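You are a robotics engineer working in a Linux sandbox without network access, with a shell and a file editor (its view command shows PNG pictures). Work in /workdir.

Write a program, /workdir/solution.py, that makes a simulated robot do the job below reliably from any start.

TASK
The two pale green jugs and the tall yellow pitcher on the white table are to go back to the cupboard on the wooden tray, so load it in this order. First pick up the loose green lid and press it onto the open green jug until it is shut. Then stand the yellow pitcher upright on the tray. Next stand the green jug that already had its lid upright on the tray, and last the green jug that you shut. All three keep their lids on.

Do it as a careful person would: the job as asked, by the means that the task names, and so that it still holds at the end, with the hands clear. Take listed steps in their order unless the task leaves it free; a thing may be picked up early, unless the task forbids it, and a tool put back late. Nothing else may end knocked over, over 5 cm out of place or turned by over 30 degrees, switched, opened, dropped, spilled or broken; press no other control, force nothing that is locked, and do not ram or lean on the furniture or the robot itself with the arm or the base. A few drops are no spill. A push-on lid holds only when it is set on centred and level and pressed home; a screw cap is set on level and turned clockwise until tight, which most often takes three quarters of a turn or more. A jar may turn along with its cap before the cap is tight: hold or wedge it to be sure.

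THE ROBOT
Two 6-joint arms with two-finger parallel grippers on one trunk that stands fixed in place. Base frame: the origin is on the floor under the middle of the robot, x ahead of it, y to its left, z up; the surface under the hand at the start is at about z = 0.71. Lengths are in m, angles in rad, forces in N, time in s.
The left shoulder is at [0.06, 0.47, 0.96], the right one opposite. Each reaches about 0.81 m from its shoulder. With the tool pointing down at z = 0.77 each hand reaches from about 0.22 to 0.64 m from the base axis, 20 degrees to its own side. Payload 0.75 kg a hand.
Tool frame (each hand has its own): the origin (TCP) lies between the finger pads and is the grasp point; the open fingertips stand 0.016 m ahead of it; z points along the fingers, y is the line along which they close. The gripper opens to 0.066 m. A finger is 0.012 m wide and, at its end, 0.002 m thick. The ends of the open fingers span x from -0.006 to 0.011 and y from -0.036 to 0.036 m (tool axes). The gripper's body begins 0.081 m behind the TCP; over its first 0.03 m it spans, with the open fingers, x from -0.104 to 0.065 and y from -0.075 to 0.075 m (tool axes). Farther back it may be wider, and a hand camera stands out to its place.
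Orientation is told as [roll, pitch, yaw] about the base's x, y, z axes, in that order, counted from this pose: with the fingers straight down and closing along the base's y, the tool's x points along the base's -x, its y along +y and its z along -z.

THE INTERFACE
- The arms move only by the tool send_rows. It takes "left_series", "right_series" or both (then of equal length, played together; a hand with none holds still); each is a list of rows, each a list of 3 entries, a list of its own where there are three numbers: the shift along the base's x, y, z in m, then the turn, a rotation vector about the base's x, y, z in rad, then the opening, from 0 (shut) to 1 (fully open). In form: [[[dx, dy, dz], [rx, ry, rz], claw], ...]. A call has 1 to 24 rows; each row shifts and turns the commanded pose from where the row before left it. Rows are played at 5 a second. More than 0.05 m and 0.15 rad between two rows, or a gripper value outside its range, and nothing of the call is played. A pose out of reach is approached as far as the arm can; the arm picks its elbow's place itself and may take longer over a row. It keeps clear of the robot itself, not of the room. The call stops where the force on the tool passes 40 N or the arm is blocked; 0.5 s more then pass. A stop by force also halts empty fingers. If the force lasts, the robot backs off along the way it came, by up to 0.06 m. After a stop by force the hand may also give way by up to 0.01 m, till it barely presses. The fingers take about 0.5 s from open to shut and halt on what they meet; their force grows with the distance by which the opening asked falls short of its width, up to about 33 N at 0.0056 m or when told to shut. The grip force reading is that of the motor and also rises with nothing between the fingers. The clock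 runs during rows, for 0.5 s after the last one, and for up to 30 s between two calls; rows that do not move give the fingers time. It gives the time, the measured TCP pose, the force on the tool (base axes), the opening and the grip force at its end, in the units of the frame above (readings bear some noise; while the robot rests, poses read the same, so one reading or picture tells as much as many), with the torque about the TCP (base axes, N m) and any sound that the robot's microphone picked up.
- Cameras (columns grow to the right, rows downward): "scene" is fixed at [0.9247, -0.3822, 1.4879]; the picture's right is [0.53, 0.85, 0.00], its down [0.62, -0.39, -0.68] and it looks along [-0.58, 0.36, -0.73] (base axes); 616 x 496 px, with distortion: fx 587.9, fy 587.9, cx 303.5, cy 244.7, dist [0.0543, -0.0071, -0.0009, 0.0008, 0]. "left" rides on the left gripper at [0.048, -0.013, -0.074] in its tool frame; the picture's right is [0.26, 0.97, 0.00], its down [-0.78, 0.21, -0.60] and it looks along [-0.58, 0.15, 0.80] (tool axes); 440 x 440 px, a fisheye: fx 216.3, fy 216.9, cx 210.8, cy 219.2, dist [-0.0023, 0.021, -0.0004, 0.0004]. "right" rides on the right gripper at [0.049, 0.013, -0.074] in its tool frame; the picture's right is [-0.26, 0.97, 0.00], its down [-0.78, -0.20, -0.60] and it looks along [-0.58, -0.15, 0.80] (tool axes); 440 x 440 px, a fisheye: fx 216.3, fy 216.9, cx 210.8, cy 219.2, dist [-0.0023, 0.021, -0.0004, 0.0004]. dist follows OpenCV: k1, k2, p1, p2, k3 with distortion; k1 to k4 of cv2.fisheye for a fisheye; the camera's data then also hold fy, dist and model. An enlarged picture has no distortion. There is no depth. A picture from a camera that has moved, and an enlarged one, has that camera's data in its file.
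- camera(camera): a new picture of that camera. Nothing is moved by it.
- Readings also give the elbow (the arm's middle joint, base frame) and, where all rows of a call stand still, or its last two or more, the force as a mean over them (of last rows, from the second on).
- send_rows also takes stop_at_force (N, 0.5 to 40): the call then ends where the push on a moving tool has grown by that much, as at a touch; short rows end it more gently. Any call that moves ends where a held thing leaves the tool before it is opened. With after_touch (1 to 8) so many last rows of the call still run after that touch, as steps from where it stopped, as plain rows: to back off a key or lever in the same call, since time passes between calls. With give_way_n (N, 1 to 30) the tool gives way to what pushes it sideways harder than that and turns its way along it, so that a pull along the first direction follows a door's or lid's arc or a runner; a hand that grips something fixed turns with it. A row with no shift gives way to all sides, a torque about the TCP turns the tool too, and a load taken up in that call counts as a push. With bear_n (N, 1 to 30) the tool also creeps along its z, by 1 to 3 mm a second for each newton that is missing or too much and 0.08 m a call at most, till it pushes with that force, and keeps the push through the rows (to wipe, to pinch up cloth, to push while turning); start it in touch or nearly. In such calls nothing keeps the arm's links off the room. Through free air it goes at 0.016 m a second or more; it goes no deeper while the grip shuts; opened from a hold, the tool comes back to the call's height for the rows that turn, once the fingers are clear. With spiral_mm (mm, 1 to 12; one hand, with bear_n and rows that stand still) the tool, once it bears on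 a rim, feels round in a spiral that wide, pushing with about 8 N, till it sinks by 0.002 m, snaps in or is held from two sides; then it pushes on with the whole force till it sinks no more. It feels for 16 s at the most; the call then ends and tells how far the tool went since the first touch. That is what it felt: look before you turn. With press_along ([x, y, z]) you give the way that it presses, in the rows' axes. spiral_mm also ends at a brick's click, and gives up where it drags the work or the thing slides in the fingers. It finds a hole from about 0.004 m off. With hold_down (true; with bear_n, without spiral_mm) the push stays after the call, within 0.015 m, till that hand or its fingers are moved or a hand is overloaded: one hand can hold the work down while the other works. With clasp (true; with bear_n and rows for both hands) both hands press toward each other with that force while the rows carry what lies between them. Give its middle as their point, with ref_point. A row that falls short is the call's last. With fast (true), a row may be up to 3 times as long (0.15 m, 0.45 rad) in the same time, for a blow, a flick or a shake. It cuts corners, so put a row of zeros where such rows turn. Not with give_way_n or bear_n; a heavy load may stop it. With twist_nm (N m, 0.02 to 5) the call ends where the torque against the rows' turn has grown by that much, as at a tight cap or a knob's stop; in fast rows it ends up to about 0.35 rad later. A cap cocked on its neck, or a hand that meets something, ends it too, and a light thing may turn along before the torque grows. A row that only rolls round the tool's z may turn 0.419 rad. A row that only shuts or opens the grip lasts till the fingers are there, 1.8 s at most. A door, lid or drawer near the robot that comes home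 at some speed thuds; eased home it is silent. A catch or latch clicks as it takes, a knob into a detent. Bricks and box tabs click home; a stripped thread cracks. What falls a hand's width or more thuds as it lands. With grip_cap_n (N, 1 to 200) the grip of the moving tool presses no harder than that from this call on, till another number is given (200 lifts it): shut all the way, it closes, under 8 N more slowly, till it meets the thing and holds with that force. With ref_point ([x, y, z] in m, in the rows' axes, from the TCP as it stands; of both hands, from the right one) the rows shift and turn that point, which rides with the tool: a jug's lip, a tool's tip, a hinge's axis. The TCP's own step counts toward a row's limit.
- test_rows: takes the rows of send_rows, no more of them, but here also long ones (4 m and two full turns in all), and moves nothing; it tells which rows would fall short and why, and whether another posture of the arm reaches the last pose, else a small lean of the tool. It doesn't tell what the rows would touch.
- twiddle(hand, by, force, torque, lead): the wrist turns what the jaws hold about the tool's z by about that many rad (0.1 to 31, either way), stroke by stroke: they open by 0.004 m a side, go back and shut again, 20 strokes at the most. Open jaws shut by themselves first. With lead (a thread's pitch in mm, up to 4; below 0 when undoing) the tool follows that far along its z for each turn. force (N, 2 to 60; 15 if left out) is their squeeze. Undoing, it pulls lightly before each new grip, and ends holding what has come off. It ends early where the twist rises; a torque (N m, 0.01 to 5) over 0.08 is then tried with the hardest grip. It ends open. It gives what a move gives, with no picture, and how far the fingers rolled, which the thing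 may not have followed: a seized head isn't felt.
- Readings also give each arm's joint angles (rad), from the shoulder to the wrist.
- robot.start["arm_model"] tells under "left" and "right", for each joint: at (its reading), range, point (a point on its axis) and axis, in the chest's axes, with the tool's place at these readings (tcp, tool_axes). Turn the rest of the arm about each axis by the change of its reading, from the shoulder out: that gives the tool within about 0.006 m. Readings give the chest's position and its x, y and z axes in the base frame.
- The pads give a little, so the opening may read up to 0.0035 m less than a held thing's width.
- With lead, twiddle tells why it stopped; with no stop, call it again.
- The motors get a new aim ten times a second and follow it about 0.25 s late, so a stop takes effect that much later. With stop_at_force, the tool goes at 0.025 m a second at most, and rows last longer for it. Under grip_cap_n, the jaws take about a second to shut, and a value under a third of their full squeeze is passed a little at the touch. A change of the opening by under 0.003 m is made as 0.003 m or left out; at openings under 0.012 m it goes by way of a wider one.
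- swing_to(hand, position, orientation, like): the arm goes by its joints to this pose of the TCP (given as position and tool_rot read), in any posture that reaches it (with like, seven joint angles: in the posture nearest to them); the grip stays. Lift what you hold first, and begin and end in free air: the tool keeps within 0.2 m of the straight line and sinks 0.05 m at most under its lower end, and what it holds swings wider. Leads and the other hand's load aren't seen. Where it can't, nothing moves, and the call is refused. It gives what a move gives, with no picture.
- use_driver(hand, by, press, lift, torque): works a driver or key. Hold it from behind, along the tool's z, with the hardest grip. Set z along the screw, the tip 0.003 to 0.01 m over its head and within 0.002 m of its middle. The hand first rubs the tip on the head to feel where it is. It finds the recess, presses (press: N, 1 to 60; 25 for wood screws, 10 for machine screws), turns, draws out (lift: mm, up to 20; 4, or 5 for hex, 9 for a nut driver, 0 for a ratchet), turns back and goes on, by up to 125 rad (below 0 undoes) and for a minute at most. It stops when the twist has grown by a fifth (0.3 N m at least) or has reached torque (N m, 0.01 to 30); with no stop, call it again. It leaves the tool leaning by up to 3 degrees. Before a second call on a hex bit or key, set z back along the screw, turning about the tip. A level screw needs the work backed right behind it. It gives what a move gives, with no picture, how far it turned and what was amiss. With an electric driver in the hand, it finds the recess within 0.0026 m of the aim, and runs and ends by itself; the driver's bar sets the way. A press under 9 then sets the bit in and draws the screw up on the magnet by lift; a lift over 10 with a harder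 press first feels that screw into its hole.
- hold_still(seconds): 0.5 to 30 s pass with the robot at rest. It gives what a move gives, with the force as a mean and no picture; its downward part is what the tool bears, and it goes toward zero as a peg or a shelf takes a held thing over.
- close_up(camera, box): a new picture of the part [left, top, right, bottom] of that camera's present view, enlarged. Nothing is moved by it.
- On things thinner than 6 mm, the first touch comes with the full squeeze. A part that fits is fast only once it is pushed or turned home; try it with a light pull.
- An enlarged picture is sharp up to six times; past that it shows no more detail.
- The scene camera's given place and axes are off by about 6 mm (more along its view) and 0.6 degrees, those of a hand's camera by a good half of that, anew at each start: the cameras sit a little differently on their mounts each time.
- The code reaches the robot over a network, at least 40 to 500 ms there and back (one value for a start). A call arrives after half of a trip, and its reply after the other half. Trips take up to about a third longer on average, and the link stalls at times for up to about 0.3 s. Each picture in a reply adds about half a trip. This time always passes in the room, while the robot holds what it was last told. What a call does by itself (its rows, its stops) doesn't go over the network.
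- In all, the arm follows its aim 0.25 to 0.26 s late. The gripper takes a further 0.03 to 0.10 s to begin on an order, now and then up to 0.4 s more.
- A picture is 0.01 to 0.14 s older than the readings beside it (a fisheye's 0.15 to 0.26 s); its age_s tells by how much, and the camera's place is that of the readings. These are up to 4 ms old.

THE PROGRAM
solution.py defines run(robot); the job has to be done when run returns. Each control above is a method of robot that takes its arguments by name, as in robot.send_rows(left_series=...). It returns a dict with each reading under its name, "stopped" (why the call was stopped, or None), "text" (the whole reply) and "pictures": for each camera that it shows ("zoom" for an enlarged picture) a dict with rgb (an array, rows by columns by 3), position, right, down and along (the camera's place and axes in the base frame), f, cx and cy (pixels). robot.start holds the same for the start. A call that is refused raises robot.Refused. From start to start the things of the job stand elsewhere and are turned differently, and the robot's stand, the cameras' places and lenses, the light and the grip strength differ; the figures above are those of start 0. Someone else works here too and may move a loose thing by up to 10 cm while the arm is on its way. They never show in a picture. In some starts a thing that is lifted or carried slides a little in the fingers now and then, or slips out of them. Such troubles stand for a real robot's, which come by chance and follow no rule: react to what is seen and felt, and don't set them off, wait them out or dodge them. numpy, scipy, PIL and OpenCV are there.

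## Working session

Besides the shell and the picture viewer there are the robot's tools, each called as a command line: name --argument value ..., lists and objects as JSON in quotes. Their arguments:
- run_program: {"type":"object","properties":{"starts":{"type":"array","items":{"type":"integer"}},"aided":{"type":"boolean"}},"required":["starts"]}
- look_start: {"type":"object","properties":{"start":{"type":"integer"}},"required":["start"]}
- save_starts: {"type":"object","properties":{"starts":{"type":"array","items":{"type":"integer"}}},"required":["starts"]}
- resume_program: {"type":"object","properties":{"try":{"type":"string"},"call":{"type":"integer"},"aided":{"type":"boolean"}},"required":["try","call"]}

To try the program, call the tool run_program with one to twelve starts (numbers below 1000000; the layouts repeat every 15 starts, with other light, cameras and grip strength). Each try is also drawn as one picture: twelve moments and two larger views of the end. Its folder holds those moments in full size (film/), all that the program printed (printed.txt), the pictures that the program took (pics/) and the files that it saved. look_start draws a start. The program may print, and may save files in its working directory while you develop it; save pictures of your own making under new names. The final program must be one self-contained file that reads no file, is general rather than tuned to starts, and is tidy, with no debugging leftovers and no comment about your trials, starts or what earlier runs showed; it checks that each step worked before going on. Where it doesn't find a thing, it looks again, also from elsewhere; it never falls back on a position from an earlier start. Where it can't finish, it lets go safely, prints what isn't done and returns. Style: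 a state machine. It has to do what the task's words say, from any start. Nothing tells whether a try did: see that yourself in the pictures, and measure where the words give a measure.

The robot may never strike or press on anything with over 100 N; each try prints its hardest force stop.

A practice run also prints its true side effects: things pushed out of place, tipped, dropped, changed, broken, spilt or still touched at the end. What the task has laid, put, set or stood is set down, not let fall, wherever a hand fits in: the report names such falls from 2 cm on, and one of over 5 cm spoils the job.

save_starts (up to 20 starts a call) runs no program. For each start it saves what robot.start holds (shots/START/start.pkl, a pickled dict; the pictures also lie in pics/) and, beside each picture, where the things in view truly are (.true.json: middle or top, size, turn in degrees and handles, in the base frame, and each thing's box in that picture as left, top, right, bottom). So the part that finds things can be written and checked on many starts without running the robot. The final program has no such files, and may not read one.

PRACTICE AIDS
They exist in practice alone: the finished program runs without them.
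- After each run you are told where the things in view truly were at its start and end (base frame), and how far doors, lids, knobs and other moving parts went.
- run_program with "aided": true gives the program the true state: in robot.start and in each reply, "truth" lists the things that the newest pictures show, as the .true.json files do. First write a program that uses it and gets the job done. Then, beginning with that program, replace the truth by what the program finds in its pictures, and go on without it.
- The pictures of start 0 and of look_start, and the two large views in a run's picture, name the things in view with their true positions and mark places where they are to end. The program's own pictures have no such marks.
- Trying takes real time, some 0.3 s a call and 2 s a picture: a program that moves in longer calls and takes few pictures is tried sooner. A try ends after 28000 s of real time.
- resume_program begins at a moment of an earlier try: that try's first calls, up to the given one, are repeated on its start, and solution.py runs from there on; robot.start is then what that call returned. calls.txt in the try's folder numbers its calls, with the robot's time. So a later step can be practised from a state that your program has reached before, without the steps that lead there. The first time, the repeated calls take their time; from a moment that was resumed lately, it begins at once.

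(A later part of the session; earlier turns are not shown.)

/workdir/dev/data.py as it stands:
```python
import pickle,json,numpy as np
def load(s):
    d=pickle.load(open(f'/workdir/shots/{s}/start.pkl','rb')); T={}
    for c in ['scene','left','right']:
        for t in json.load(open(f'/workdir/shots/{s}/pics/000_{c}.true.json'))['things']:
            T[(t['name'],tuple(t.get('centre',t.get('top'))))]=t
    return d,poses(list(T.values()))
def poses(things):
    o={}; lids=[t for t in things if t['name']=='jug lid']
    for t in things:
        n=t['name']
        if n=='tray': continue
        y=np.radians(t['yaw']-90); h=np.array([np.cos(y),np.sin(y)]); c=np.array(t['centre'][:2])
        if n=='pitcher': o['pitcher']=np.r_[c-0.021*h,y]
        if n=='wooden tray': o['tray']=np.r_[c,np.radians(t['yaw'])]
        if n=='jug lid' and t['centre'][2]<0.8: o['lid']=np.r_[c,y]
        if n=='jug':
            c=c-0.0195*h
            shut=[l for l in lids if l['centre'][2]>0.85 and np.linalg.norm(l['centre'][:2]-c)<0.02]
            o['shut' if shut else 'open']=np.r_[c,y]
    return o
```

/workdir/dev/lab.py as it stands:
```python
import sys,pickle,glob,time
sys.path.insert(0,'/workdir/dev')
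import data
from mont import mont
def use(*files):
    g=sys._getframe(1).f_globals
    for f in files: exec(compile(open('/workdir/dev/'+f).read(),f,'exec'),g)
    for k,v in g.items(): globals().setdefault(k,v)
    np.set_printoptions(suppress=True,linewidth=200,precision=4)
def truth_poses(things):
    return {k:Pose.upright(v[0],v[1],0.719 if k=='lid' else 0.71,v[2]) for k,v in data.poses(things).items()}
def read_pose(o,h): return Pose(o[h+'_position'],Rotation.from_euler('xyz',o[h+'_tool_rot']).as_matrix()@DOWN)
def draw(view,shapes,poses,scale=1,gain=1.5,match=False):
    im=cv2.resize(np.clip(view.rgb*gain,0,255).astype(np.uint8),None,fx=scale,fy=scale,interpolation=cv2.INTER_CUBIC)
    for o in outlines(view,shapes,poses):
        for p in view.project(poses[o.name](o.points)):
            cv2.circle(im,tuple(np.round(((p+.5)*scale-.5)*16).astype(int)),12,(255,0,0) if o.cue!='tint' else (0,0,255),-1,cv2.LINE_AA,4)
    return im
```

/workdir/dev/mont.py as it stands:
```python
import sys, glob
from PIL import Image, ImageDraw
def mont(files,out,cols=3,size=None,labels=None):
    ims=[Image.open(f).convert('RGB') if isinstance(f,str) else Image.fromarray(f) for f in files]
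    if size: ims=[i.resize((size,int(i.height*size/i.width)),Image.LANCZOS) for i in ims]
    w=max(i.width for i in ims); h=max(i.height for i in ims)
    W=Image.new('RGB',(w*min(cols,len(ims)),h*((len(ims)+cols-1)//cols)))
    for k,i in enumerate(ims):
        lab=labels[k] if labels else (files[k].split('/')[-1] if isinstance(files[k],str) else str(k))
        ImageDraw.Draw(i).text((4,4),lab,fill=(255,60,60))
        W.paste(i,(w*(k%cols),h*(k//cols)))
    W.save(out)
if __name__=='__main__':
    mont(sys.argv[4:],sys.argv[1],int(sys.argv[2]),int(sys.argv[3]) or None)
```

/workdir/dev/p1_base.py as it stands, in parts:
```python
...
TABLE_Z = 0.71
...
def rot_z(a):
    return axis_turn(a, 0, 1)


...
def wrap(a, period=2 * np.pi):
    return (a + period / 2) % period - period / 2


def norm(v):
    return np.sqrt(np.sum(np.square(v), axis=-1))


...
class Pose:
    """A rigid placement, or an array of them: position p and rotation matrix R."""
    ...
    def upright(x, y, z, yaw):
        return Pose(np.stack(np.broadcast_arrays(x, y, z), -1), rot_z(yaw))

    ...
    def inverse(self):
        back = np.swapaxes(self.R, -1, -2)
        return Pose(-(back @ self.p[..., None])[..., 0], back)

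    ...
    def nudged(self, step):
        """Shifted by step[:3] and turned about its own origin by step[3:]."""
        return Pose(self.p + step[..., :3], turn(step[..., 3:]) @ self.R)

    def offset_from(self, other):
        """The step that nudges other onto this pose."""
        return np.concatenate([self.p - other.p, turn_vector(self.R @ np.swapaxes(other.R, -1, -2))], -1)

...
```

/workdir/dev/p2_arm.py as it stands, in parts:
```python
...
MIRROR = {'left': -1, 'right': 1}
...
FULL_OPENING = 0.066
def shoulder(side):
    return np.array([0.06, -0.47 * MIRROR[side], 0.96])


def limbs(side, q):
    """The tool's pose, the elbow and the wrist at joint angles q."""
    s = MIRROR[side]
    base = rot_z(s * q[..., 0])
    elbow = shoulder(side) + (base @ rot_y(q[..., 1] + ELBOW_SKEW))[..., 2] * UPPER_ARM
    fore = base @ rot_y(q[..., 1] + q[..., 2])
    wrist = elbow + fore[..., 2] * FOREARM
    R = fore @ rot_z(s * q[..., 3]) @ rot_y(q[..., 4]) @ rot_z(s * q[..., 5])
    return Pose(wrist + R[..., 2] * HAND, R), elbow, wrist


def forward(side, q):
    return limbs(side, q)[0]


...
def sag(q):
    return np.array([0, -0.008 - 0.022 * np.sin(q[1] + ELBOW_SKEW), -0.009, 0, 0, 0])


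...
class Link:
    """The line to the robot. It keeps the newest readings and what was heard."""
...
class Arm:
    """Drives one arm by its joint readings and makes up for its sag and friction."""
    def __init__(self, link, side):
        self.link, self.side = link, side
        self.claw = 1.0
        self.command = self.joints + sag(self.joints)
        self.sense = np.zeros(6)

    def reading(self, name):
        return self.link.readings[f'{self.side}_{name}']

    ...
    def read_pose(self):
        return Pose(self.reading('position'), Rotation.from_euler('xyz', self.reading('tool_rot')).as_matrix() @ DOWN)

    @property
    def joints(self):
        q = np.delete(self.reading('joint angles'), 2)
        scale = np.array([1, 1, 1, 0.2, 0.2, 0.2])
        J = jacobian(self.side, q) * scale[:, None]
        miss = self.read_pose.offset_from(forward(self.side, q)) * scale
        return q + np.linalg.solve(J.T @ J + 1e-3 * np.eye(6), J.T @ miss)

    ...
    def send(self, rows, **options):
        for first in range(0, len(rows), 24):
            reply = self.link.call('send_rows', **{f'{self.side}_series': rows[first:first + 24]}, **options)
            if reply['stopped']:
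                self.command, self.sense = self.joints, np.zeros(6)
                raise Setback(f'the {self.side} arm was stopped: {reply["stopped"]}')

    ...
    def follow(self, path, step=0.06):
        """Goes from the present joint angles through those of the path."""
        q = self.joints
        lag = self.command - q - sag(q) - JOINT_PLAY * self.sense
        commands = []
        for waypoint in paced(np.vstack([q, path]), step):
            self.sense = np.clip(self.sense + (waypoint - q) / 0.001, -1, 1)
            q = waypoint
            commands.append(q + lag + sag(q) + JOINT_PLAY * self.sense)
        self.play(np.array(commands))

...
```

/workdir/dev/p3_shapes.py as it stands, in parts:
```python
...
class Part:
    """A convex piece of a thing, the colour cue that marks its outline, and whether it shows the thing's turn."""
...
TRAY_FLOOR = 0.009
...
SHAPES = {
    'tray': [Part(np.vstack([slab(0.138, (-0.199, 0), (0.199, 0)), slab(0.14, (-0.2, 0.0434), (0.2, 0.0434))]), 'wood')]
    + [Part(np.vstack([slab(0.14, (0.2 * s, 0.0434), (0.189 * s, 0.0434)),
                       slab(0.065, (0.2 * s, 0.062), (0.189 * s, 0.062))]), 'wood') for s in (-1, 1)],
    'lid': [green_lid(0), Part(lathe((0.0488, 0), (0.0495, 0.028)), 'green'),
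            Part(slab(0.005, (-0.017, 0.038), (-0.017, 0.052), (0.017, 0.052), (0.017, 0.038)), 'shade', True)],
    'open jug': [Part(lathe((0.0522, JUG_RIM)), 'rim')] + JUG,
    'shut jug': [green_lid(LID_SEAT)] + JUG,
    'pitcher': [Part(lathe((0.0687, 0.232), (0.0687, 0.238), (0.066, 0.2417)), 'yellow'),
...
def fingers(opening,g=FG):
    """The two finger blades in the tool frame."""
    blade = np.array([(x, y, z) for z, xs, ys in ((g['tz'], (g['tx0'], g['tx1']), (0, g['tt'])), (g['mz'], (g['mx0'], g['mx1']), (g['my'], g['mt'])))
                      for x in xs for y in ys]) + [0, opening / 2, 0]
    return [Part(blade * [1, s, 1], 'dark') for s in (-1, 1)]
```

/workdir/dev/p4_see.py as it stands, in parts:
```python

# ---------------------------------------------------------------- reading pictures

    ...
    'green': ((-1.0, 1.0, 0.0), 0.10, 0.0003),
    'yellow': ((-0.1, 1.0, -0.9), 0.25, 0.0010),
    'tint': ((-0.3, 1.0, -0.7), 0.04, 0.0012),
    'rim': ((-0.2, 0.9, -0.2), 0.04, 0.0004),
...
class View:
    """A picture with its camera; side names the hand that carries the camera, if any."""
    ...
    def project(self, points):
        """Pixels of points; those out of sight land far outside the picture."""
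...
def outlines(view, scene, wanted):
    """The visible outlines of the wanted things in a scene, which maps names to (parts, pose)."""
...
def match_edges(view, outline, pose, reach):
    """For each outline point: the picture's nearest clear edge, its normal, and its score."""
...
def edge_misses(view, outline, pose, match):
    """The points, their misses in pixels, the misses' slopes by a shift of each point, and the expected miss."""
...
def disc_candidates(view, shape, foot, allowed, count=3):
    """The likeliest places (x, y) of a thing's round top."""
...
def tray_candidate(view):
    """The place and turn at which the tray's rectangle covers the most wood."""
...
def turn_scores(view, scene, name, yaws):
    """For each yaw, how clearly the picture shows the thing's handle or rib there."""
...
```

View /workdir/tmp/a.png

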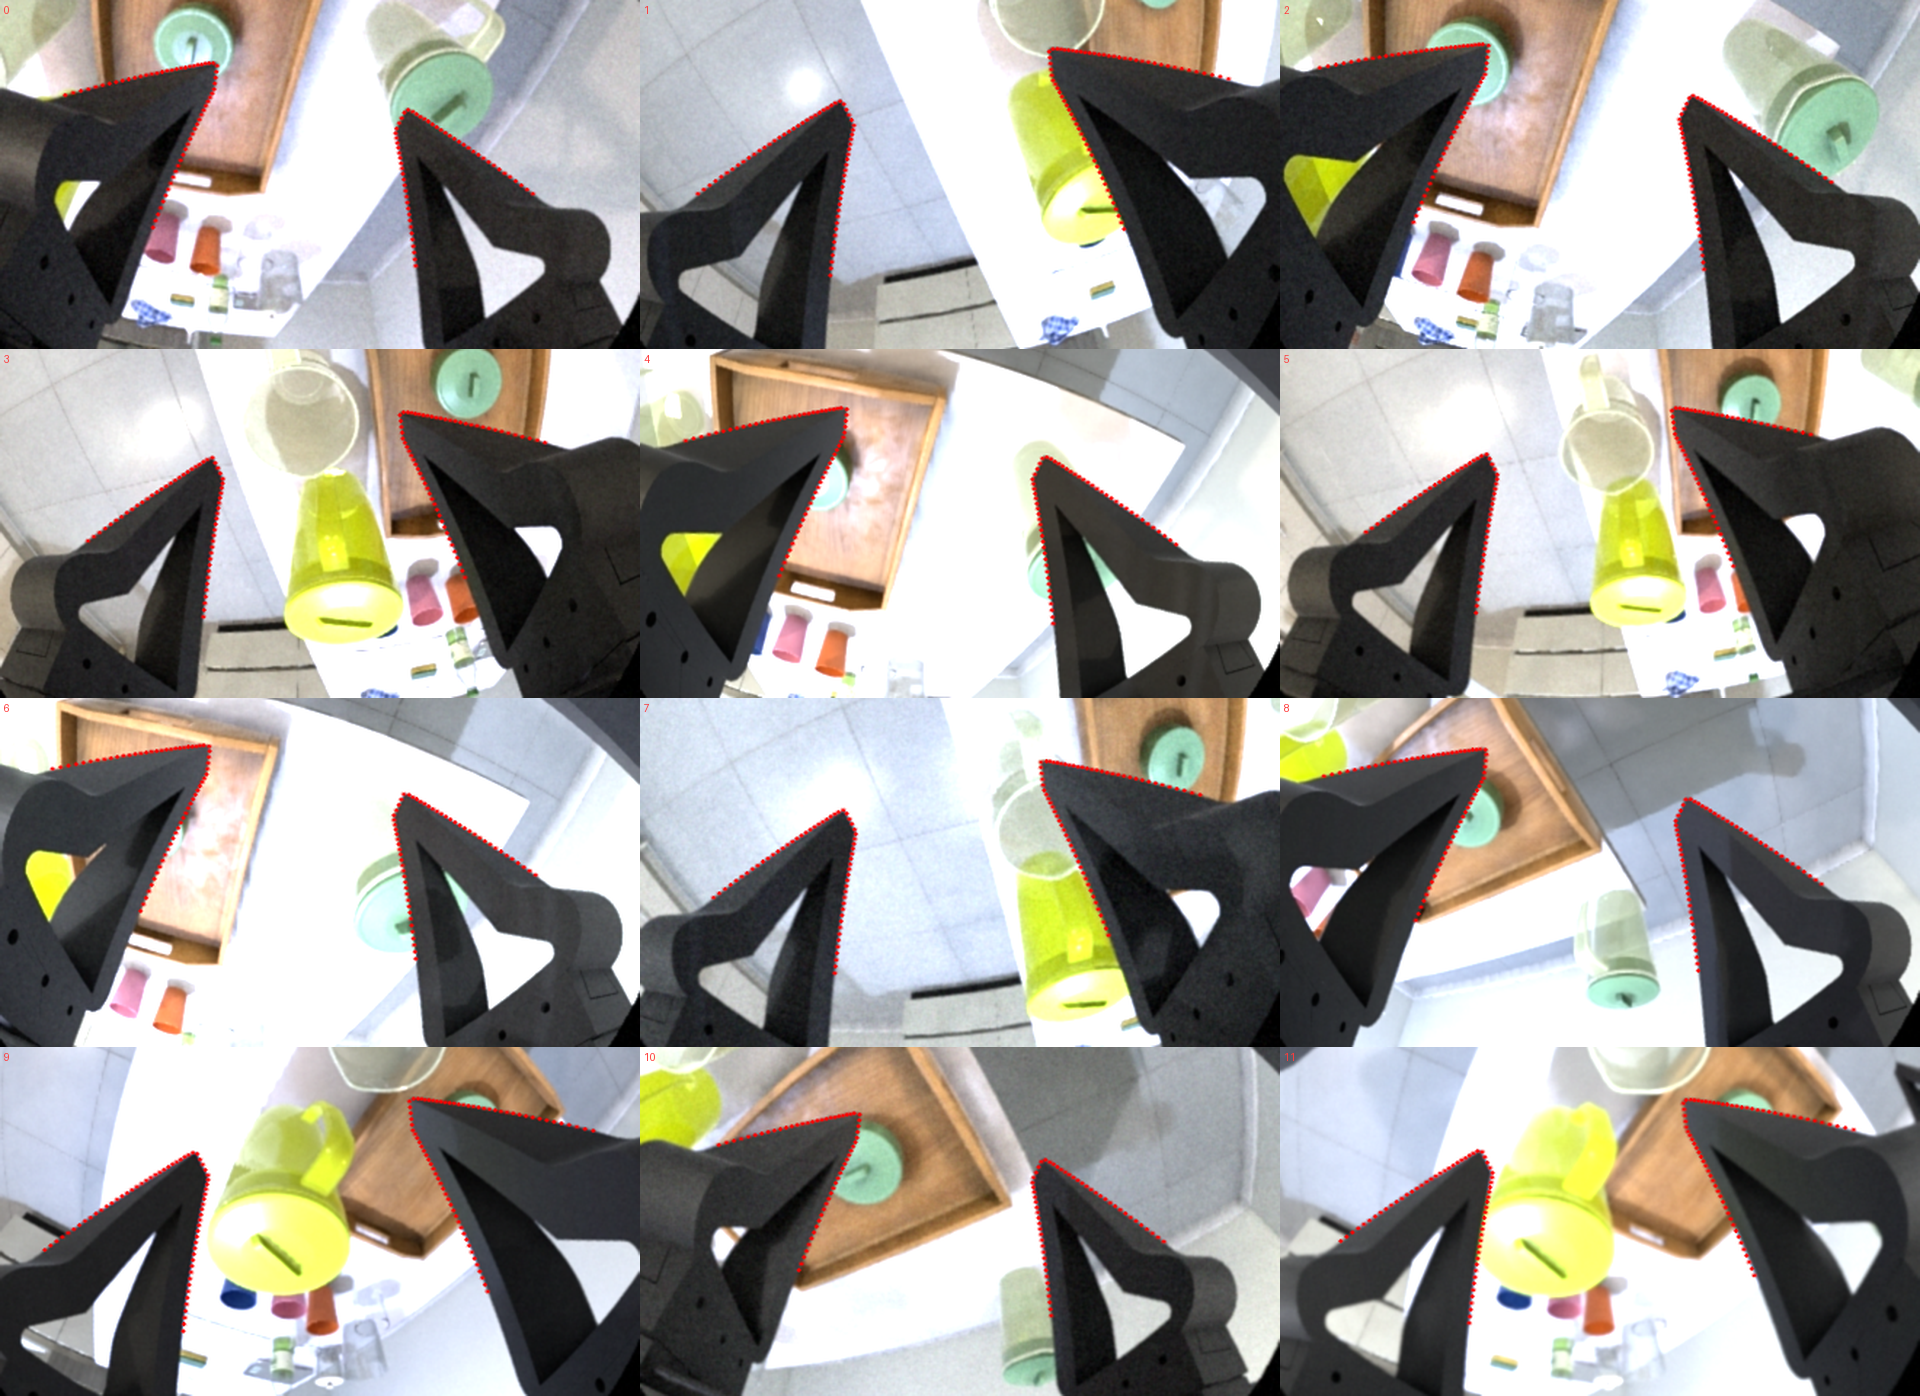

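```bash
cd /workdir; python3 - <<'E'
s=open('dev/p3_shapes.py').read()
s=s[:s.index('FG=dict')]+'''def fingers(opening, grown=False):
    """The two finger blades in the tool frame; grown, they also cover their carriages."""
    sections = [(0.016, (-0.0015, 0.0082), (0, 0.002)), (-0.04, (-0.021, 0.0197), (0.0053, 0.0255))]
    if grown:
        sections += [(-0.045, (-0.021, 0.02), (0.002, 0.036)), (-0.07, (-0.021, 0.02), (0.0, 0.036))]
    blade = np.array([(x, y + opening / 2, z) for z, xs, ys in sections for x in xs for y in ys])
    return [Part(blade * [1, s, 1], 'dark') for s in (-1, 1)]


def arm_balls(side, q, opening):
    """Balls that cover an arm (centres, radii); the first ten cover the fingers."""
    hand = np.array(
        [(x, s * (opening / 2 + y), z, r) for x, y, z, r in (
            (0.003, 0.002, 0.010, 0.006), (0.002, 0.005, -0.003, 0.008), (0.001, 0.010, -0.02, 0.012),
            (0, 0.016, -0.042, 0.017), (0, 0.018, -0.067, 0.02)) for s in (-1, 1)]
        + [(0, y, -0.097, 0.021) for y in (-0.058, -0.03, 0, 0.03, 0.058)]
        + [(-0.08, 0, -0.088, 0.032), (-0.045, 0, -0.12, 0.02), (0.054, 0.014 * MIRROR[side], -0.082, 0.014),
           (0, 0, -0.13, 0.032), (0, 0, -0.165, 0.032)])
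    tool, elbow, wrist = limbs(side, q)
    links = [wrist + (elbow - wrist) * t for t in np.linspace(0, 1, 7)] \\
        + [elbow + (shoulder(side) - elbow) * t for t in (0.2, 0.4)]
    centres = np.concatenate([tool(hand[:, :3]), np.stack(links, -2)], -2)
    return centres, np.r_[hand[:, 3], np.full(len(links), 0.04)]
'''
open('dev/p3_shapes.py','w').write(s)
E
cat > dev/p5_world.py <<'E'

# ---------------------------------------------------------------- keeping track of the things

NAMES = {'tray': 'tray', 'pitcher': 'pitcher', 'lid': 'lid', 'lidded jug': 'shut jug', 'open jug': 'open jug'}
BLOCKS = ['scene', 'left', 'right', 'left lens', 'right lens', *NAMES]
SURE = 0.55  # share of an outline that has to lie on clear edges


def block(name):
    return slice(6 * BLOCKS.index(name), 6 * BLOCKS.index(name) + 6)


def standing(shift, spin):
    """Standard deviations for a thing that stands upright on a known surface."""
    return np.array([shift, shift, 2e-4, 1e-3, 1e-3, spin])


class Thing:
    """A thing's shape and rough pose: in the base frame, or in the tool frame of the hand that carries it."""

    def __init__(self, shape, anchor, carrier=None):
        self.shape, self.anchor, self.carrier = shape, anchor, carrier
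        self.turn_known = True
        self.turn_votes = 0


class World:
    """A Kalman filter over the things' poses, the joints' offsets and the cameras' mounting errors."""

    def __init__(self, link, arms):
        self.link, self.arms = link, arms
        self.shapes = dict(NAMES)
        self.things = {}
        self.state = np.zeros(6 * len(BLOCKS))
        self.cov = np.diag(np.r_[[0.008] * 3, [0.011] * 3, [0.035] * 12, ([0.004] * 3 + [0.006] * 3) * 2,
                                 np.ones(6 * len(NAMES))] ** 2)
        self.mounts = {s: arm.read_pose.inverse() @ View(link.robot.start['pictures'][s]).given for s, arm in arms.items()}
        self.last_joints = {s: arm.joints for s, arm in arms.items()}

    def put(self, name, pose, sigma, carrier=None):
        known = self.things[name].turn_known if name in self.things else True
        self.things[name] = Thing(self.shapes[name], pose, carrier)
        self.things[name].turn_known = known
        at = block(name)
        self.state[at] = self.cov[at] = self.cov[:, at] = 0
        self.cov[at, at] = np.diag(sigma ** 2)

    def loosen(self, name, sigma):
        self.cov[block(name), block(name)] += np.diag(np.square(sigma))

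    def tool(self, side, state=None, view=None):
        """The true pose of a tool; a picture from its camera tells its reading at that moment."""
        arm = self.arms[side]
        offsets = (self.state if state is None else state)[..., block(side)]
        read = view.given @ self.mounts[side].inverse() if view and view.side == side else arm.read_pose
        q = np.delete(arm.reading('joint angles'), 2)
        return forward(side, q + offsets) @ forward(side, q).inverse() @ read

    def camera(self, view, state):
        if view.side is None:
            return view.given.nudged(state[..., block('scene')])
        return self.tool(view.side, state, view) @ self.mounts[view.side].nudged(state[..., block(f'{view.side} lens')])

    def pose(self, name, state=None, view=None):
        state = self.state if state is None else state
        if name == 'fingers':
            return self.tool(view.side, state, view)
        thing = self.things[name]
        pose = thing.anchor.nudged(state[..., block(name)])
        return self.tool(thing.carrier, state, view) @ pose if thing.carrier else pose

    def floor(self, x, y):
        """The height of the surface at a place: the tray's floor or the table."""
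        inside = 'tray' in self.things and np.all(np.abs(self.pose('tray').inverse()(np.array([x, y, 0]))[:2]) < [0.2, 0.14])
        return TABLE_Z + TRAY_FLOOR * inside

    def stage(self, view, state):
        """Sets the view's camera and what hides things from it, and returns the scene for this state."""
        view.camera = self.camera(view, state)
        scene = {}
        for name, thing in self.things.items():
            parts = [part for part in SHAPES[thing.shape] if thing.turn_known or not part.pointer]
            scene[name] = parts, self.pose(name, state, view)
        balls = [arm_balls(s, arm.joints, arm.opening) for s, arm in self.arms.items() if s != view.side]
        view.balls = np.vstack([b[0] for b in balls]), np.concatenate([b[1] for b in balls])
        if view.side:
            tool, opening = self.tool(view.side, state, view), self.arms[view.side].opening
            view.screens = [tool(part.vertices) for part in fingers(opening, True)]
            if opening > FULL_OPENING - 0.001:
                scene['fingers'] = fingers(opening), tool
        return scene

    def fit(self, view, names):
        """The state and covariance after matching the outlines of these things, and the support for each."""
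        state, prior = self.state, np.linalg.inv(self.cov)
        information = prior
        for share in (1, 0.75, 0.5, 0.3, 0.15, 0.05):
            scene = self.stage(view, state)
            probes = state + 1e-6 * np.eye(len(state))
            by_camera = self.camera(view, probes).offset_from(view.camera).T / 1e-6
            by_thing = {n: self.pose(n, probes, view).offset_from(scene[n][1]).T / 1e-6 for n in names if n in scene}

            def terms(outline, pose, match):
                points, miss, slope, sigma = edge_misses(view, outline, pose, match)
                rows = np.c_[slope, np.cross(points - pose.p, slope)] @ by_thing[outline.name] \
                    - np.c_[slope, np.cross(points - view.camera.p, slope)] @ by_camera
                return rows, miss, sigma

            matches = []
            for outline in outlines(view, scene, names):
                pose = scene[outline.name][1]
                rows = terms(outline, pose, match_edges(view, outline, pose, 1))[0]
                doubt = np.sqrt(np.median(np.sum(rows @ self.cov * rows, 1)))
                reach = int(3 + share * min(3 * doubt, 30))
                matches.append((outline, reach, match_edges(view, outline, pose, reach)))
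            for narrowing in (1, 0.5, 0.25):
                view.camera = self.camera(view, state)
                poses = {n: self.pose(n, state, view) for n in by_thing}
                information, gradient, votes = prior.copy(), prior @ (state - self.state), {}
                for outline, reach, match in matches:
                    rows, miss, sigma = terms(outline, poses[outline.name], match)
                    weight = (match[2] / (1 + (miss / (narrowing * reach + sigma)) ** 2) / sigma) ** 2
                    weight *= min(1, 20 / len(miss))
                    information += rows.T @ (rows * weight[:, None])
                    gradient += rows.T @ (weight * miss)
                    hits = np.minimum(match[2] / 0.6, 1) * (np.abs(miss) < 0.5 + 2 * sigma)
                    votes.setdefault(outline.name, []).append((outline, hits))
                state = state - np.linalg.solve(information, gradient)
        return state, np.linalg.inv(information), {n: support(v) for n, v in votes.items()}

    def adopt(self, state, cov):
        self.state, self.cov = state, (cov + cov.T) / 2
        for side, arm in self.arms.items():
            arm.offsets = state[block(side)]

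    def absorb(self, view):
        """Learns from a picture. Returns the things that it confirms, where they were or near there."""
        for side, arm in self.arms.items():
            self.loosen(side, np.full(6, 0.0003 + 0.003 * np.sqrt(min(1, norm(arm.joints - self.last_joints[side])))))
            self.last_joints[side] = arm.joints
        names = [*self.things, 'fingers']
        state, cov, votes = self.fit(view, names)
        missed = [n for n, (share, size) in votes.items() if share < SURE]
        if missed:
            state, cov, votes = self.fit(view, [n for n in names if n not in missed])
        self.adopt(state, cov)
        seen = {n for n, (share, size) in votes.items() if share >= SURE and size >= 0.3}
        for name in self.shapes:
            lost = name not in self.things or name in missed and not self.things[name].carrier
            if lost and self.search(view, name):
                seen.add(name)
            if name in seen and not self.things[name].turn_known:
                self.find_turn(view, name)
        return seen

    def search(self, view, name):
        """Looks for a thing all over the picture, or near its last place if it has one."""
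        shape, before = self.shapes[name], self.things.get(name)
        last = self.pose(name) if before else None
        others = [self.pose(n).p for n, t in self.things.items() if n not in (name, 'tray') and not t.carrier]

        def allowed(ground):
            free = np.all([norm((ground - p)[..., :2]) > 0.085 for p in others], 0)
            return free & (norm((ground - last.p)[..., :2]) < 0.16) if before else free

        self.stage(view, self.state)
        if name == 'tray':
            places = [place for place in [tray_candidate(view)] if place]
        else:
            places = [(*xy, last.yaw if before else 0) for xy in disc_candidates(view, shape, TABLE_Z + 0.004, allowed)]
        saved, options = (self.state.copy(), self.cov.copy()), []
        for x, y, yaw in places:
            z = TABLE_Z if name == 'tray' else self.floor(x, y)
            self.put(name, Pose.upright(x, y, z, yaw), standing(0.012, 0.06))
            self.things[name].turn_known = name == 'tray'
            state, cov, votes = self.fit(view, [name])
            share, size = votes.get(name, (0, 0))
            if share >= SURE + 0.1 and share * size >= 0.35:
                options.append((share * size, self.things[name], state, cov))
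        self.state, self.cov = saved
        self.things.pop(name, None)
        if options:
            _, self.things[name], state, cov = max(options, key=lambda option: option[0])
            self.adopt(state, cov)
        elif before:
            self.things[name] = before
        return bool(options)

    def find_turn(self, view, name):
        """Gathers votes for the direction of a handle or rib and settles on one that stands out."""
        thing = self.things[name]
        period = np.pi if name == 'lid' else 2 * np.pi
        yaws = np.linspace(0, period, 36 if name == 'lid' else 90, endpoint=False)
        scene = self.stage(view, self.state)
        pose = scene[name][1]
        scene[name] = SHAPES[thing.shape], pose
        scores = turn_scores(view, scene, name, yaws)
        thing.turn_votes = thing.turn_votes + np.maximum(scores - np.median(scores), 0)
        best = np.argmax(thing.turn_votes)
        rival = thing.turn_votes[np.abs(wrap(yaws - yaws[best], period)) > 0.5].max()
        if thing.turn_votes[best] > max(0.2, rival + 0.12):
            thing.anchor = Pose(thing.anchor.p, rot_z(yaws[best] - pose.yaw) @ thing.anchor.R)
            thing.turn_known = True
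            self.loosen(name, standing(0, 0.06))
            self.adopt(*self.fit(view, [name])[:2])


def support(votes):
    """The share of a thing's visible outline that lies on clear edges, and how much of its top is in view."""
    weights = np.concatenate([np.full(len(hits), 0.3 if o.part.cue in ('tint', 'shade') else 1) for o, hits in votes])
    share = np.concatenate([hits for _, hits in votes]) @ weights / weights.sum()
    return share, max([o.share for o, _ in votes if not o.part.pointer], default=0)
E
python3 - <<'E'
s=open('/workdir/dev/p2_arm.py').read()
s=s.replace("""        self.claw = 1.0
        self.command""","""        self.claw = 1.0
        self.offsets = np.zeros(6)
        self.command""")
s=s.replace("""    def joints(self):
        q = np""","""    def joints(self):
        \"\"\"The true joint angles: those read, refined by the finer pose reading, plus their offsets.\"\"\"
        q = np""")
s=s.replace("return q + np.linalg.solve(J.T @ J + 1e-3 * np.eye(6), J.T @ miss)","return q + np.linalg.solve(J.T @ J + 1e-3 * np.eye(6), J.T @ miss) + self.offsets")
s=s.replace("self.command, self.sense = self.joints, np.zeros(6)","self.command, self.sense = self.joints - self.offsets, np.zeros(6)")
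s=s.replace("""        lag = self.command - q - sag(q)""","""        lag = self.command - q - sag(q)""")
open('/workdir/dev/p2_arm.py','w').write(s)
E
cat > dev/replay.py <<'E'
from lab import *
use('p1_base.py','p2_arm.py','p3_shapes.py','p4_see.py','p5_world.py')
KEY={'tray':'tray','pitcher':'pitcher','lid':'lid','lidded jug':'shut','open jug':'open'}
class FakeRobot:
    def __init__(s,start): s.start=start
def make(start):
    link=Link(FakeRobot(start)); arms={s:Arm(link,s) for s in MIRROR}; return World(link,arms)
def errs(w,T):
    o=[]
    for n in NAMES:
        if n not in w.things: o.append('%-16s'%'   --'); continue
        if KEY[n] not in T: o.append('%-16s'%'   ??'); continue
        p=w.pose(n); t=T[KEY[n]]; d=(p.p[:2]-t[:2])*1000; a=np.degrees(wrap(p.yaw-t[2],np.pi if n in('lid','tray') else 2*np.pi))
        o.append('%5.1f%6.1f%5s'%(d[0],d[1],'%.0f'%a if w.things[n].turn_known else '?'))
    return ' |'.join(o)
def show(w,v,gain=1.6,scale=1):
    sc=w.stage(v,w.state); im=cv2.resize(np.clip(v.rgb*gain,0,255).astype(np.uint8),None,fx=scale,fy=scale,interpolation=cv2.INTER_CUBIC)
    for o in outlines(v,sc,list(sc)):
        for p in v.project(sc[o.name][1](o.points)):
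            cv2.circle(im,tuple(np.round(((p+.5)*scale-.5)*16).astype(int)),12,(255,0,0) if o.part.cue!='tint' else (0,0,255),-1,cv2.LINE_AA,4)
    return im
E
cat > dev/e1.py <<'E'
from replay import *
ims=[]
for s in map(int,sys.argv[1:]):
    d,T=data.load(s); w=make(d)
    for c in ('scene','right','left'):
        t=time.time(); v=View(d['pictures'][c],None if c=='scene' else c); seen=w.absorb(v)
        print(s,c[0],errs(w,T),''.join(n[0] if n in seen else '.' for n in NAMES),'%.1fs'%(time.time()-t)); ims.append(show(w,v))
mont(ims[:12],'tmp/a.png',3,600)
E
export OMP_NUM_THREADS=1; python3 dev/e1.py 0 1 2 3 4 5 6 7 8 9 10 11 12 13 14
```

```text
0 s   3.5   1.5   -1 |  4.2   1.5   -1 |  4.4   1.6    ? |  6.4   1.0   -1 |  4.0   3.5    ? tpllo 2.7s
0 r   2.5   2.8   -1 |  3.0   2.5   -1 |  3.8   3.0    ? |  5.7   3.1   -1 |  2.4   4.6   -1 tp.lo 0.9s
0 l   3.2   2.6   -1 |  3.3   1.2   -1 |  5.1   1.9    ? |  7.2   2.9   -1 |  2.5   4.1   -1 t..lo 0.2s
1 s -10.7  15.5   -1 |-12.2  15.9    ? |-10.5  16.0    ? | -5.5  16.0    2 |   --            tpll. 1.6s
1 r  -8.1   7.4   -0 | -7.8   9.2  149 | -7.8   7.0  -12 | -6.1   6.2    2 |   --            .pl.. 1.4s
1 l  -5.7   4.4   -0 | -5.2   6.1  149 | -5.2   3.6   -8 | -3.6   2.8    2 |   --            t..l. 0.4s
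2 s  10.1  10.7    2 | 14.2   0.1    1 |  8.2   5.1    ? |  3.6   7.4    ? |   --            tpll. 1.6s
2 r   8.6  14.9    2 | 11.6   7.7    1 |  7.3  10.4    ? |  3.8  10.4    ? |  8.5   3.2    1 tp..o 1.4s
2 l  10.1  10.8    1 | 12.7   4.6    1 |  9.2   7.4    ? |  5.8   9.0    ? | 10.2   1.0    1 t..lo 0.6s
3 s    --            |   --            |  6.4 -16.1    ? | 12.5 -26.2    0 |  7.6 -17.2    ? ..llo 1.5s
3 r    --            |  0.1 -13.1    ? |  5.6 -12.8    ? | 12.1 -22.8    0 |  6.5 -13.9   -1 .pl.o 1.7s
3 l    --            | -5.9  -0.4    ? |  0.4   2.4  -21 |  4.8  -4.5   -0 |  0.5  -0.7   -1 ..llo 0.5s
4 s  -6.8  -4.8    0 | -5.3  -3.6    1 | -6.8  -7.1    ? | -4.2  -8.7    1 |   --            tpll. 2.0s
4 r  -6.3  -2.7    0 | -5.1  -1.3    1 | -6.1  -4.1    ? | -2.9  -5.7    0 |   --            tpl.. 0.6s
4 l  -7.2  -0.5    0 | -6.5   0.6    1 | -7.0  -1.7    ? | -2.8  -3.1   -0 |   --            ...l. 0.7s
5 s    --            |-15.7  -9.3   -1 |-18.7  -5.5    ? |-17.3 -12.8    1 |-14.3  -9.3   -0 .pllo 2.8s
5 r    --            |-11.9  -8.3   -1 |-14.5  -4.1    ? |-13.0 -10.6    1 |-10.6  -8.2   -0 .pllo 0.6s
5 l    --            |-12.6  -9.0   -1 |-15.5  -5.3    ? |-14.9 -11.4    1 |-11.4  -9.3   -0 ...l. 0.3s
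6 s  -1.1  -3.8   -0 |  1.3  -2.4    0 | -0.6  -4.6    ? | -0.3  -7.3    3 |  2.0  -3.0    ? tpllo 2.9s
6 r   1.9  -1.5    0 |  5.1  -1.0    0 |  2.8  -2.1    ? |  1.6  -3.9    2 |  5.8  -1.2    ? tpll. 1.0s
6 l  -1.2   2.6    0 |  2.9   2.2    1 |  0.7   0.4    ? | -2.4  -0.9    3 |  2.2   1.2    ? t..lo 1.0s
7 s -13.9   3.6   -0 |-12.9   3.5    ? |-16.0   4.3    ? |-13.4   2.4    0 |-15.1   4.9    ? tpllo 2.5s
7 r  -9.5   1.6   -0 | -8.6   2.4    ? |-11.2   1.8    ? | -9.3  -0.1    0 |-10.8   2.7   -0 tp..o 1.7s
7 l  -7.4  -1.3    0 | -6.2  -0.6    ? | -8.8  -1.3    ? | -8.9  -1.6    0 | -8.5  -1.2   -0 t..lo 0.3s
8 s    --            |-17.9  -4.0   -0 |-23.2  -1.1    ? |-20.3 -12.1    ? |-17.4  -5.0   -0 .pllo 2.6s
8 r -27.2  -2.7    1 |-15.1   0.7   -1 |-18.5   4.4    ? |-13.4  -6.5    ? |-14.5   0.9   -1 tpl.. 1.2s
8 l -22.8  -5.5   -0 |-11.0  -4.7   -1 |-12.6   0.2    ? | -7.0  -7.5    ? |-10.8  -3.4   -1 t.llo 0.9s
9 s    --            |  9.5 -20.4   -1 |  7.0 -18.2    ? | 13.5 -29.1    ? | 11.8 -19.8    ? .pllo 2.5s
9 r    --            | 10.6 -18.5   -1 |  8.6 -16.3    ? | 15.5 -27.3    ? | 13.0 -17.8    ? .pl.. 0.8s
9 l    --            |  4.8  -7.2   -1 |  1.5  -2.4    ? |  6.3  -9.1    2 |  6.3  -6.3    ? ...l. 0.8s
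10 s -10.7  -7.2   -0 | -8.0  -6.4    ? |-10.4  -7.7    ? | -9.0  -8.4   -0 | -8.1  -7.2    ? tpllo 2.4s
10 r  -8.7  -5.9   -0 | -6.6  -5.1    ? | -8.4  -6.4    ? | -6.4  -7.0   -0 | -6.6  -5.7    ? tp... 1.4s
10 l  -6.2  -7.2   -0 | -4.5  -6.9    ? | -5.7  -7.3    ? | -3.1  -7.2   -1 | -4.6  -6.8    ? t..lo 0.8s
11 s  11.5   1.8   -1 | 10.2   1.1 -177 | 10.3   3.5    ? | 14.0   1.3   -0 | 10.5   7.2    ? tpllo 2.7s
11 r  11.3   0.4   -1 |  9.4  -0.4 -177 |  9.8   0.8    ? | 12.5   0.1   -0 |  9.0   4.2   -1 tp..o 1.1s
11 l  10.8  -0.8   -0 |  8.9  -1.2 -178 |  9.5  -0.8    ? | 10.5   0.9   -0 |  8.4   2.0   -1 t..lo 0.3s
12 s    --            |-12.2 -14.1   -1 |-13.7  -6.9    ? |-14.1 -17.7    ? |-11.1 -13.9   -0 .pllo 2.8s
12 r    --            | -6.5 -10.7   -1 | -7.5  -5.5    ? | -9.2 -17.8    ? | -5.2 -12.3   -0 .pl.o 0.6s
12 l  -8.6  -5.6    1 | -5.8  -9.6   -1 | -7.2  -3.1    ? |-10.4  -9.3   -4 | -5.1 -11.1   -0 t..l. 1.0s
13 s  -9.3  14.3   -1 | -8.7  12.9   -1 | -9.3  14.3    ? | -4.2  14.2    ? |   --            tpll. 2.1s
13 r  -7.7   9.8   -0 | -6.3   9.3   -1 | -7.6   9.5    ? | -4.6   9.0    ? |   --            .pl.. 0.6s
13 l  -6.4   6.4   -0 | -4.3   6.6   -1 | -6.3   6.1    ? | -4.5   5.4    0 |   --            t..l. 1.1s
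14 s    --            | -7.8  -8.6   -0 |-13.6  -8.4    ? |-11.2 -18.9    ? | -6.9 -11.5   -0 .pllo 2.9s
14 r    --            | -9.3 -11.8    0 |-17.5 -11.3    ? |-20.9 -21.2   -3 | -7.8 -17.2    0 .p.l. 1.4s
14 l    --            | -9.5  -4.7    0 |-17.5  -1.6    ? |-20.7  -7.7    1 | -9.1  -9.0    0 ..llo 0.6s
```

```bash
cd /workdir; python3 - <<'E'
s=open('dev/p4_see.py').read()
s=s.replace("'yellow': ((-0.1, 1.0, -0.9), 0.25,","'yellow': ((-0.5, 1.0, -0.5), 0.15,").replace("'tint': ((-0.3, 1.0, -0.7), 0.04,","'tint': ((-0.58, 1.0, -0.42), 0.035,")
open('dev/p4_see.py','w').write(s)
s=open('dev/p5_world.py').read()
s=s.replace("NAMES = {'tray': 'tray', 'pitcher': 'pitcher', 'lid'","NAMES = {'pitcher': 'pitcher', 'tray': 'tray', 'lid'")
s=s.replace("""            share, size = votes.get(name, (0, 0))
""","""            share, size = votes.get(name, (0, 0))
            DEBUG(view, name, x, y, share, size)
""")
open('dev/p5_world.py','w').write(s)
E
cat >> dev/replay.py <<'E'
def DEBUG(*a): pass
E
cat > dev/e2.py <<'E'
from lab import *
import replay
from replay import *
def dbg(view,name,x,y,share,size):
    t=T[KEY[name]]; R.setdefault((name,np.hypot(x-t[0],y-t[1])<0.045),[]).append((round(share,2),round(size,2),s,view.side or 's'))
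replay.DEBUG=dbg; R={}; ims=[]
for s in range(15):
    d,T=data.load(s); w=make(d)
    for c in ('scene','right','left'):
        v=View(d['pictures'][c],None if c=='scene' else c); seen=w.absorb(v)
        if c=='left': print(s,errs(w,T))
        if s in(1,3,9,14): ims.append(show(w,v))
for k,v in sorted(R.items()):
    v.sort(); print(k,len(v),' '.join('%.2f/%.2f(%d%s)'%(a,b,c,d[0]) for a,b,c,d in (v[:12] if k[1] else v[-8:])))
mont(ims[:12],'tmp/a.png',3,600)
E
export OMP_NUM_THREADS=1; python3 dev/e2.py
```

```text
0  -3.1   3.4   -1 | -3.2   5.0   -1 | -1.1   4.3    ? |  1.0   5.5   -1 | -3.9   6.4   -1
1   2.5   7.3  152 |  1.8   5.9   -0 |  2.4   5.0   -9 |  3.8   4.4    2 |   --           
2  13.1   6.6    1 | 10.5  12.6    1 |  9.8   9.2    ? |  6.6  10.9    1 | 10.8   3.2    1
3  -6.3  -0.1    ? |   --            | -0.4   3.0  -11 |  4.1  -4.4   -0 | -0.2   0.4   -1
4  -0.7   2.0    1 | -4.2   1.5    0 | -3.7  -0.0    ? | -3.5  -0.6   -2 |   --           
5 -12.7  -9.2   -1 |   --            |-15.4  -5.3    ? |-15.0 -11.2    1 |-11.2  -9.4   -0
6  -3.9   3.2    0 | -7.2   4.2   -0 | -5.2   2.6   -4 | -7.0   2.5    2 | -5.3   3.4    ?
7   2.3  -4.6    ? |  1.1  -5.5    0 | -0.5  -5.2    ? | -1.0  -5.3    0 | -0.4  -5.1   -0
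8  -1.5  -4.4   -1 |-12.0  -5.1   -0 | -2.6   0.4    ? |  2.5  -7.4    ? | -0.9  -3.2   -1
9   0.7  -6.7   -1 | -0.8  -5.7    0 | -0.3  -6.7    ? | -1.1  -6.3    3 |  0.5  -6.1    ?
10  -6.6  -7.4    ? | -8.7  -7.9   -0 | -8.2  -8.1    ? | -6.2  -8.1   -1 | -6.7  -7.8    ?
11  10.3  -3.0 -178 | 11.5  -2.1   -0 | 10.5  -2.1    ? | 11.6  -0.4    0 |  9.5   0.4   -1
12  -5.1 -14.5   -1 | -6.3 -13.9    0 | -6.2  -9.2    ? | -7.7 -19.5  151 | -3.8 -15.6    0
13  -4.3   5.7   -0 | -6.5   5.3    0 | -6.4   4.9    ? | -4.4   4.0   -0 |   --           
14 -17.7  -4.7    0 |-24.1  -3.8    1 |-22.4  -6.2    ? |-27.0  -6.7    0 |-18.9  -7.2    1
('lid', np.False_) 11 0.44/0.51(14s) 0.53/0.57(13s) 0.60/0.48(8s) 0.66/0.53(0s) 0.67/0.48(10s) 0.67/0.52(1s) 0.72/0.52(9s) 0.80/0.50(12s)
('lid', np.True_) 37 0.00/0.00(2r) 0.22/0.21(2r) 0.91/0.54(7s) 0.91/0.54(7s) 0.91/0.54(7s) 0.93/0.59(5s) 0.93/0.59(5s) 0.93/0.59(5s) 0.94/0.58(12s) 0.95/0.54(2s) 0.95/0.54(2s) 0.95/0.55(3s)
('lidded jug', np.False_) 30 0.63/0.50(14s) 0.63/1.00(3s) 0.63/1.00(10s) 0.66/1.00(1s) 0.66/1.00(1s) 0.67/1.00(10s) 0.78/0.45(7s) 0.93/0.75(7s)
('lidded jug', np.True_) 15 0.87/1.00(2s) 0.90/1.00(1s) 0.90/1.00(7s) 0.92/1.00(6s) 0.94/0.65(14s) 0.94/0.79(8s) 0.94/1.00(0s) 0.95/1.00(10s) 0.95/1.00(11s) 0.95/1.00(13s) 0.96/1.00(4s) 0.96/1.00(9s)
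('open jug', np.False_) 57 0.37/0.76(4s) 0.39/0.32(8s) 0.41/0.56(7s) 0.42/0.33(13l) 0.42/0.74(0s) 0.44/0.43(2r) 0.51/0.73(10s) 0.51/0.73(10s)
('open jug', np.True_) 21 0.31/0.46(13r) 0.35/0.43(1r) 0.36/0.72(6r) 0.44/0.77(14r) 0.48/0.78(8r) 0.53/0.76(4s) 0.59/0.73(4r) 0.63/0.77(13s) 0.64/0.75(1s) 0.71/0.75(10s) 0.72/0.75(6s) 0.75/0.79(11s)
('pitcher', np.False_) 7 0.10/0.45(3r) 0.11/0.49(12s) 0.26/0.71(2s) 0.27/0.71(2s) 0.48/0.29(3r) 0.76/0.52(14s) 0.82/0.68(11s)
('pitcher', np.True_) 41 0.65/0.39(3s) 0.65/0.40(3s) 0.67/0.39(3s) 0.76/0.49(9s) 0.76/0.51(14s) 0.76/0.52(14s) 0.76/0.54(4s) 0.77/0.46(5s) 0.77/0.47(5s) 0.77/0.49(9s) 0.77/0.49(9s) 0.77/0.54(4s)
('tray', np.False_) 3 0.57/0.43(1r) 0.75/0.26(3r) 0.78/0.61(14s)
('tray', np.True_) 18 0.61/0.59(3s) 0.71/0.40(3l) 0.74/0.39(12s) 0.74/0.57(12l) 0.78/0.43(8s) 0.80/0.80(2s) 0.81/0.41(5s) 0.81/0.45(8r) 0.84/0.59(9s) 0.86/0.62(0s) 0.89/0.64(6s) 0.90/0.66(4s)
```

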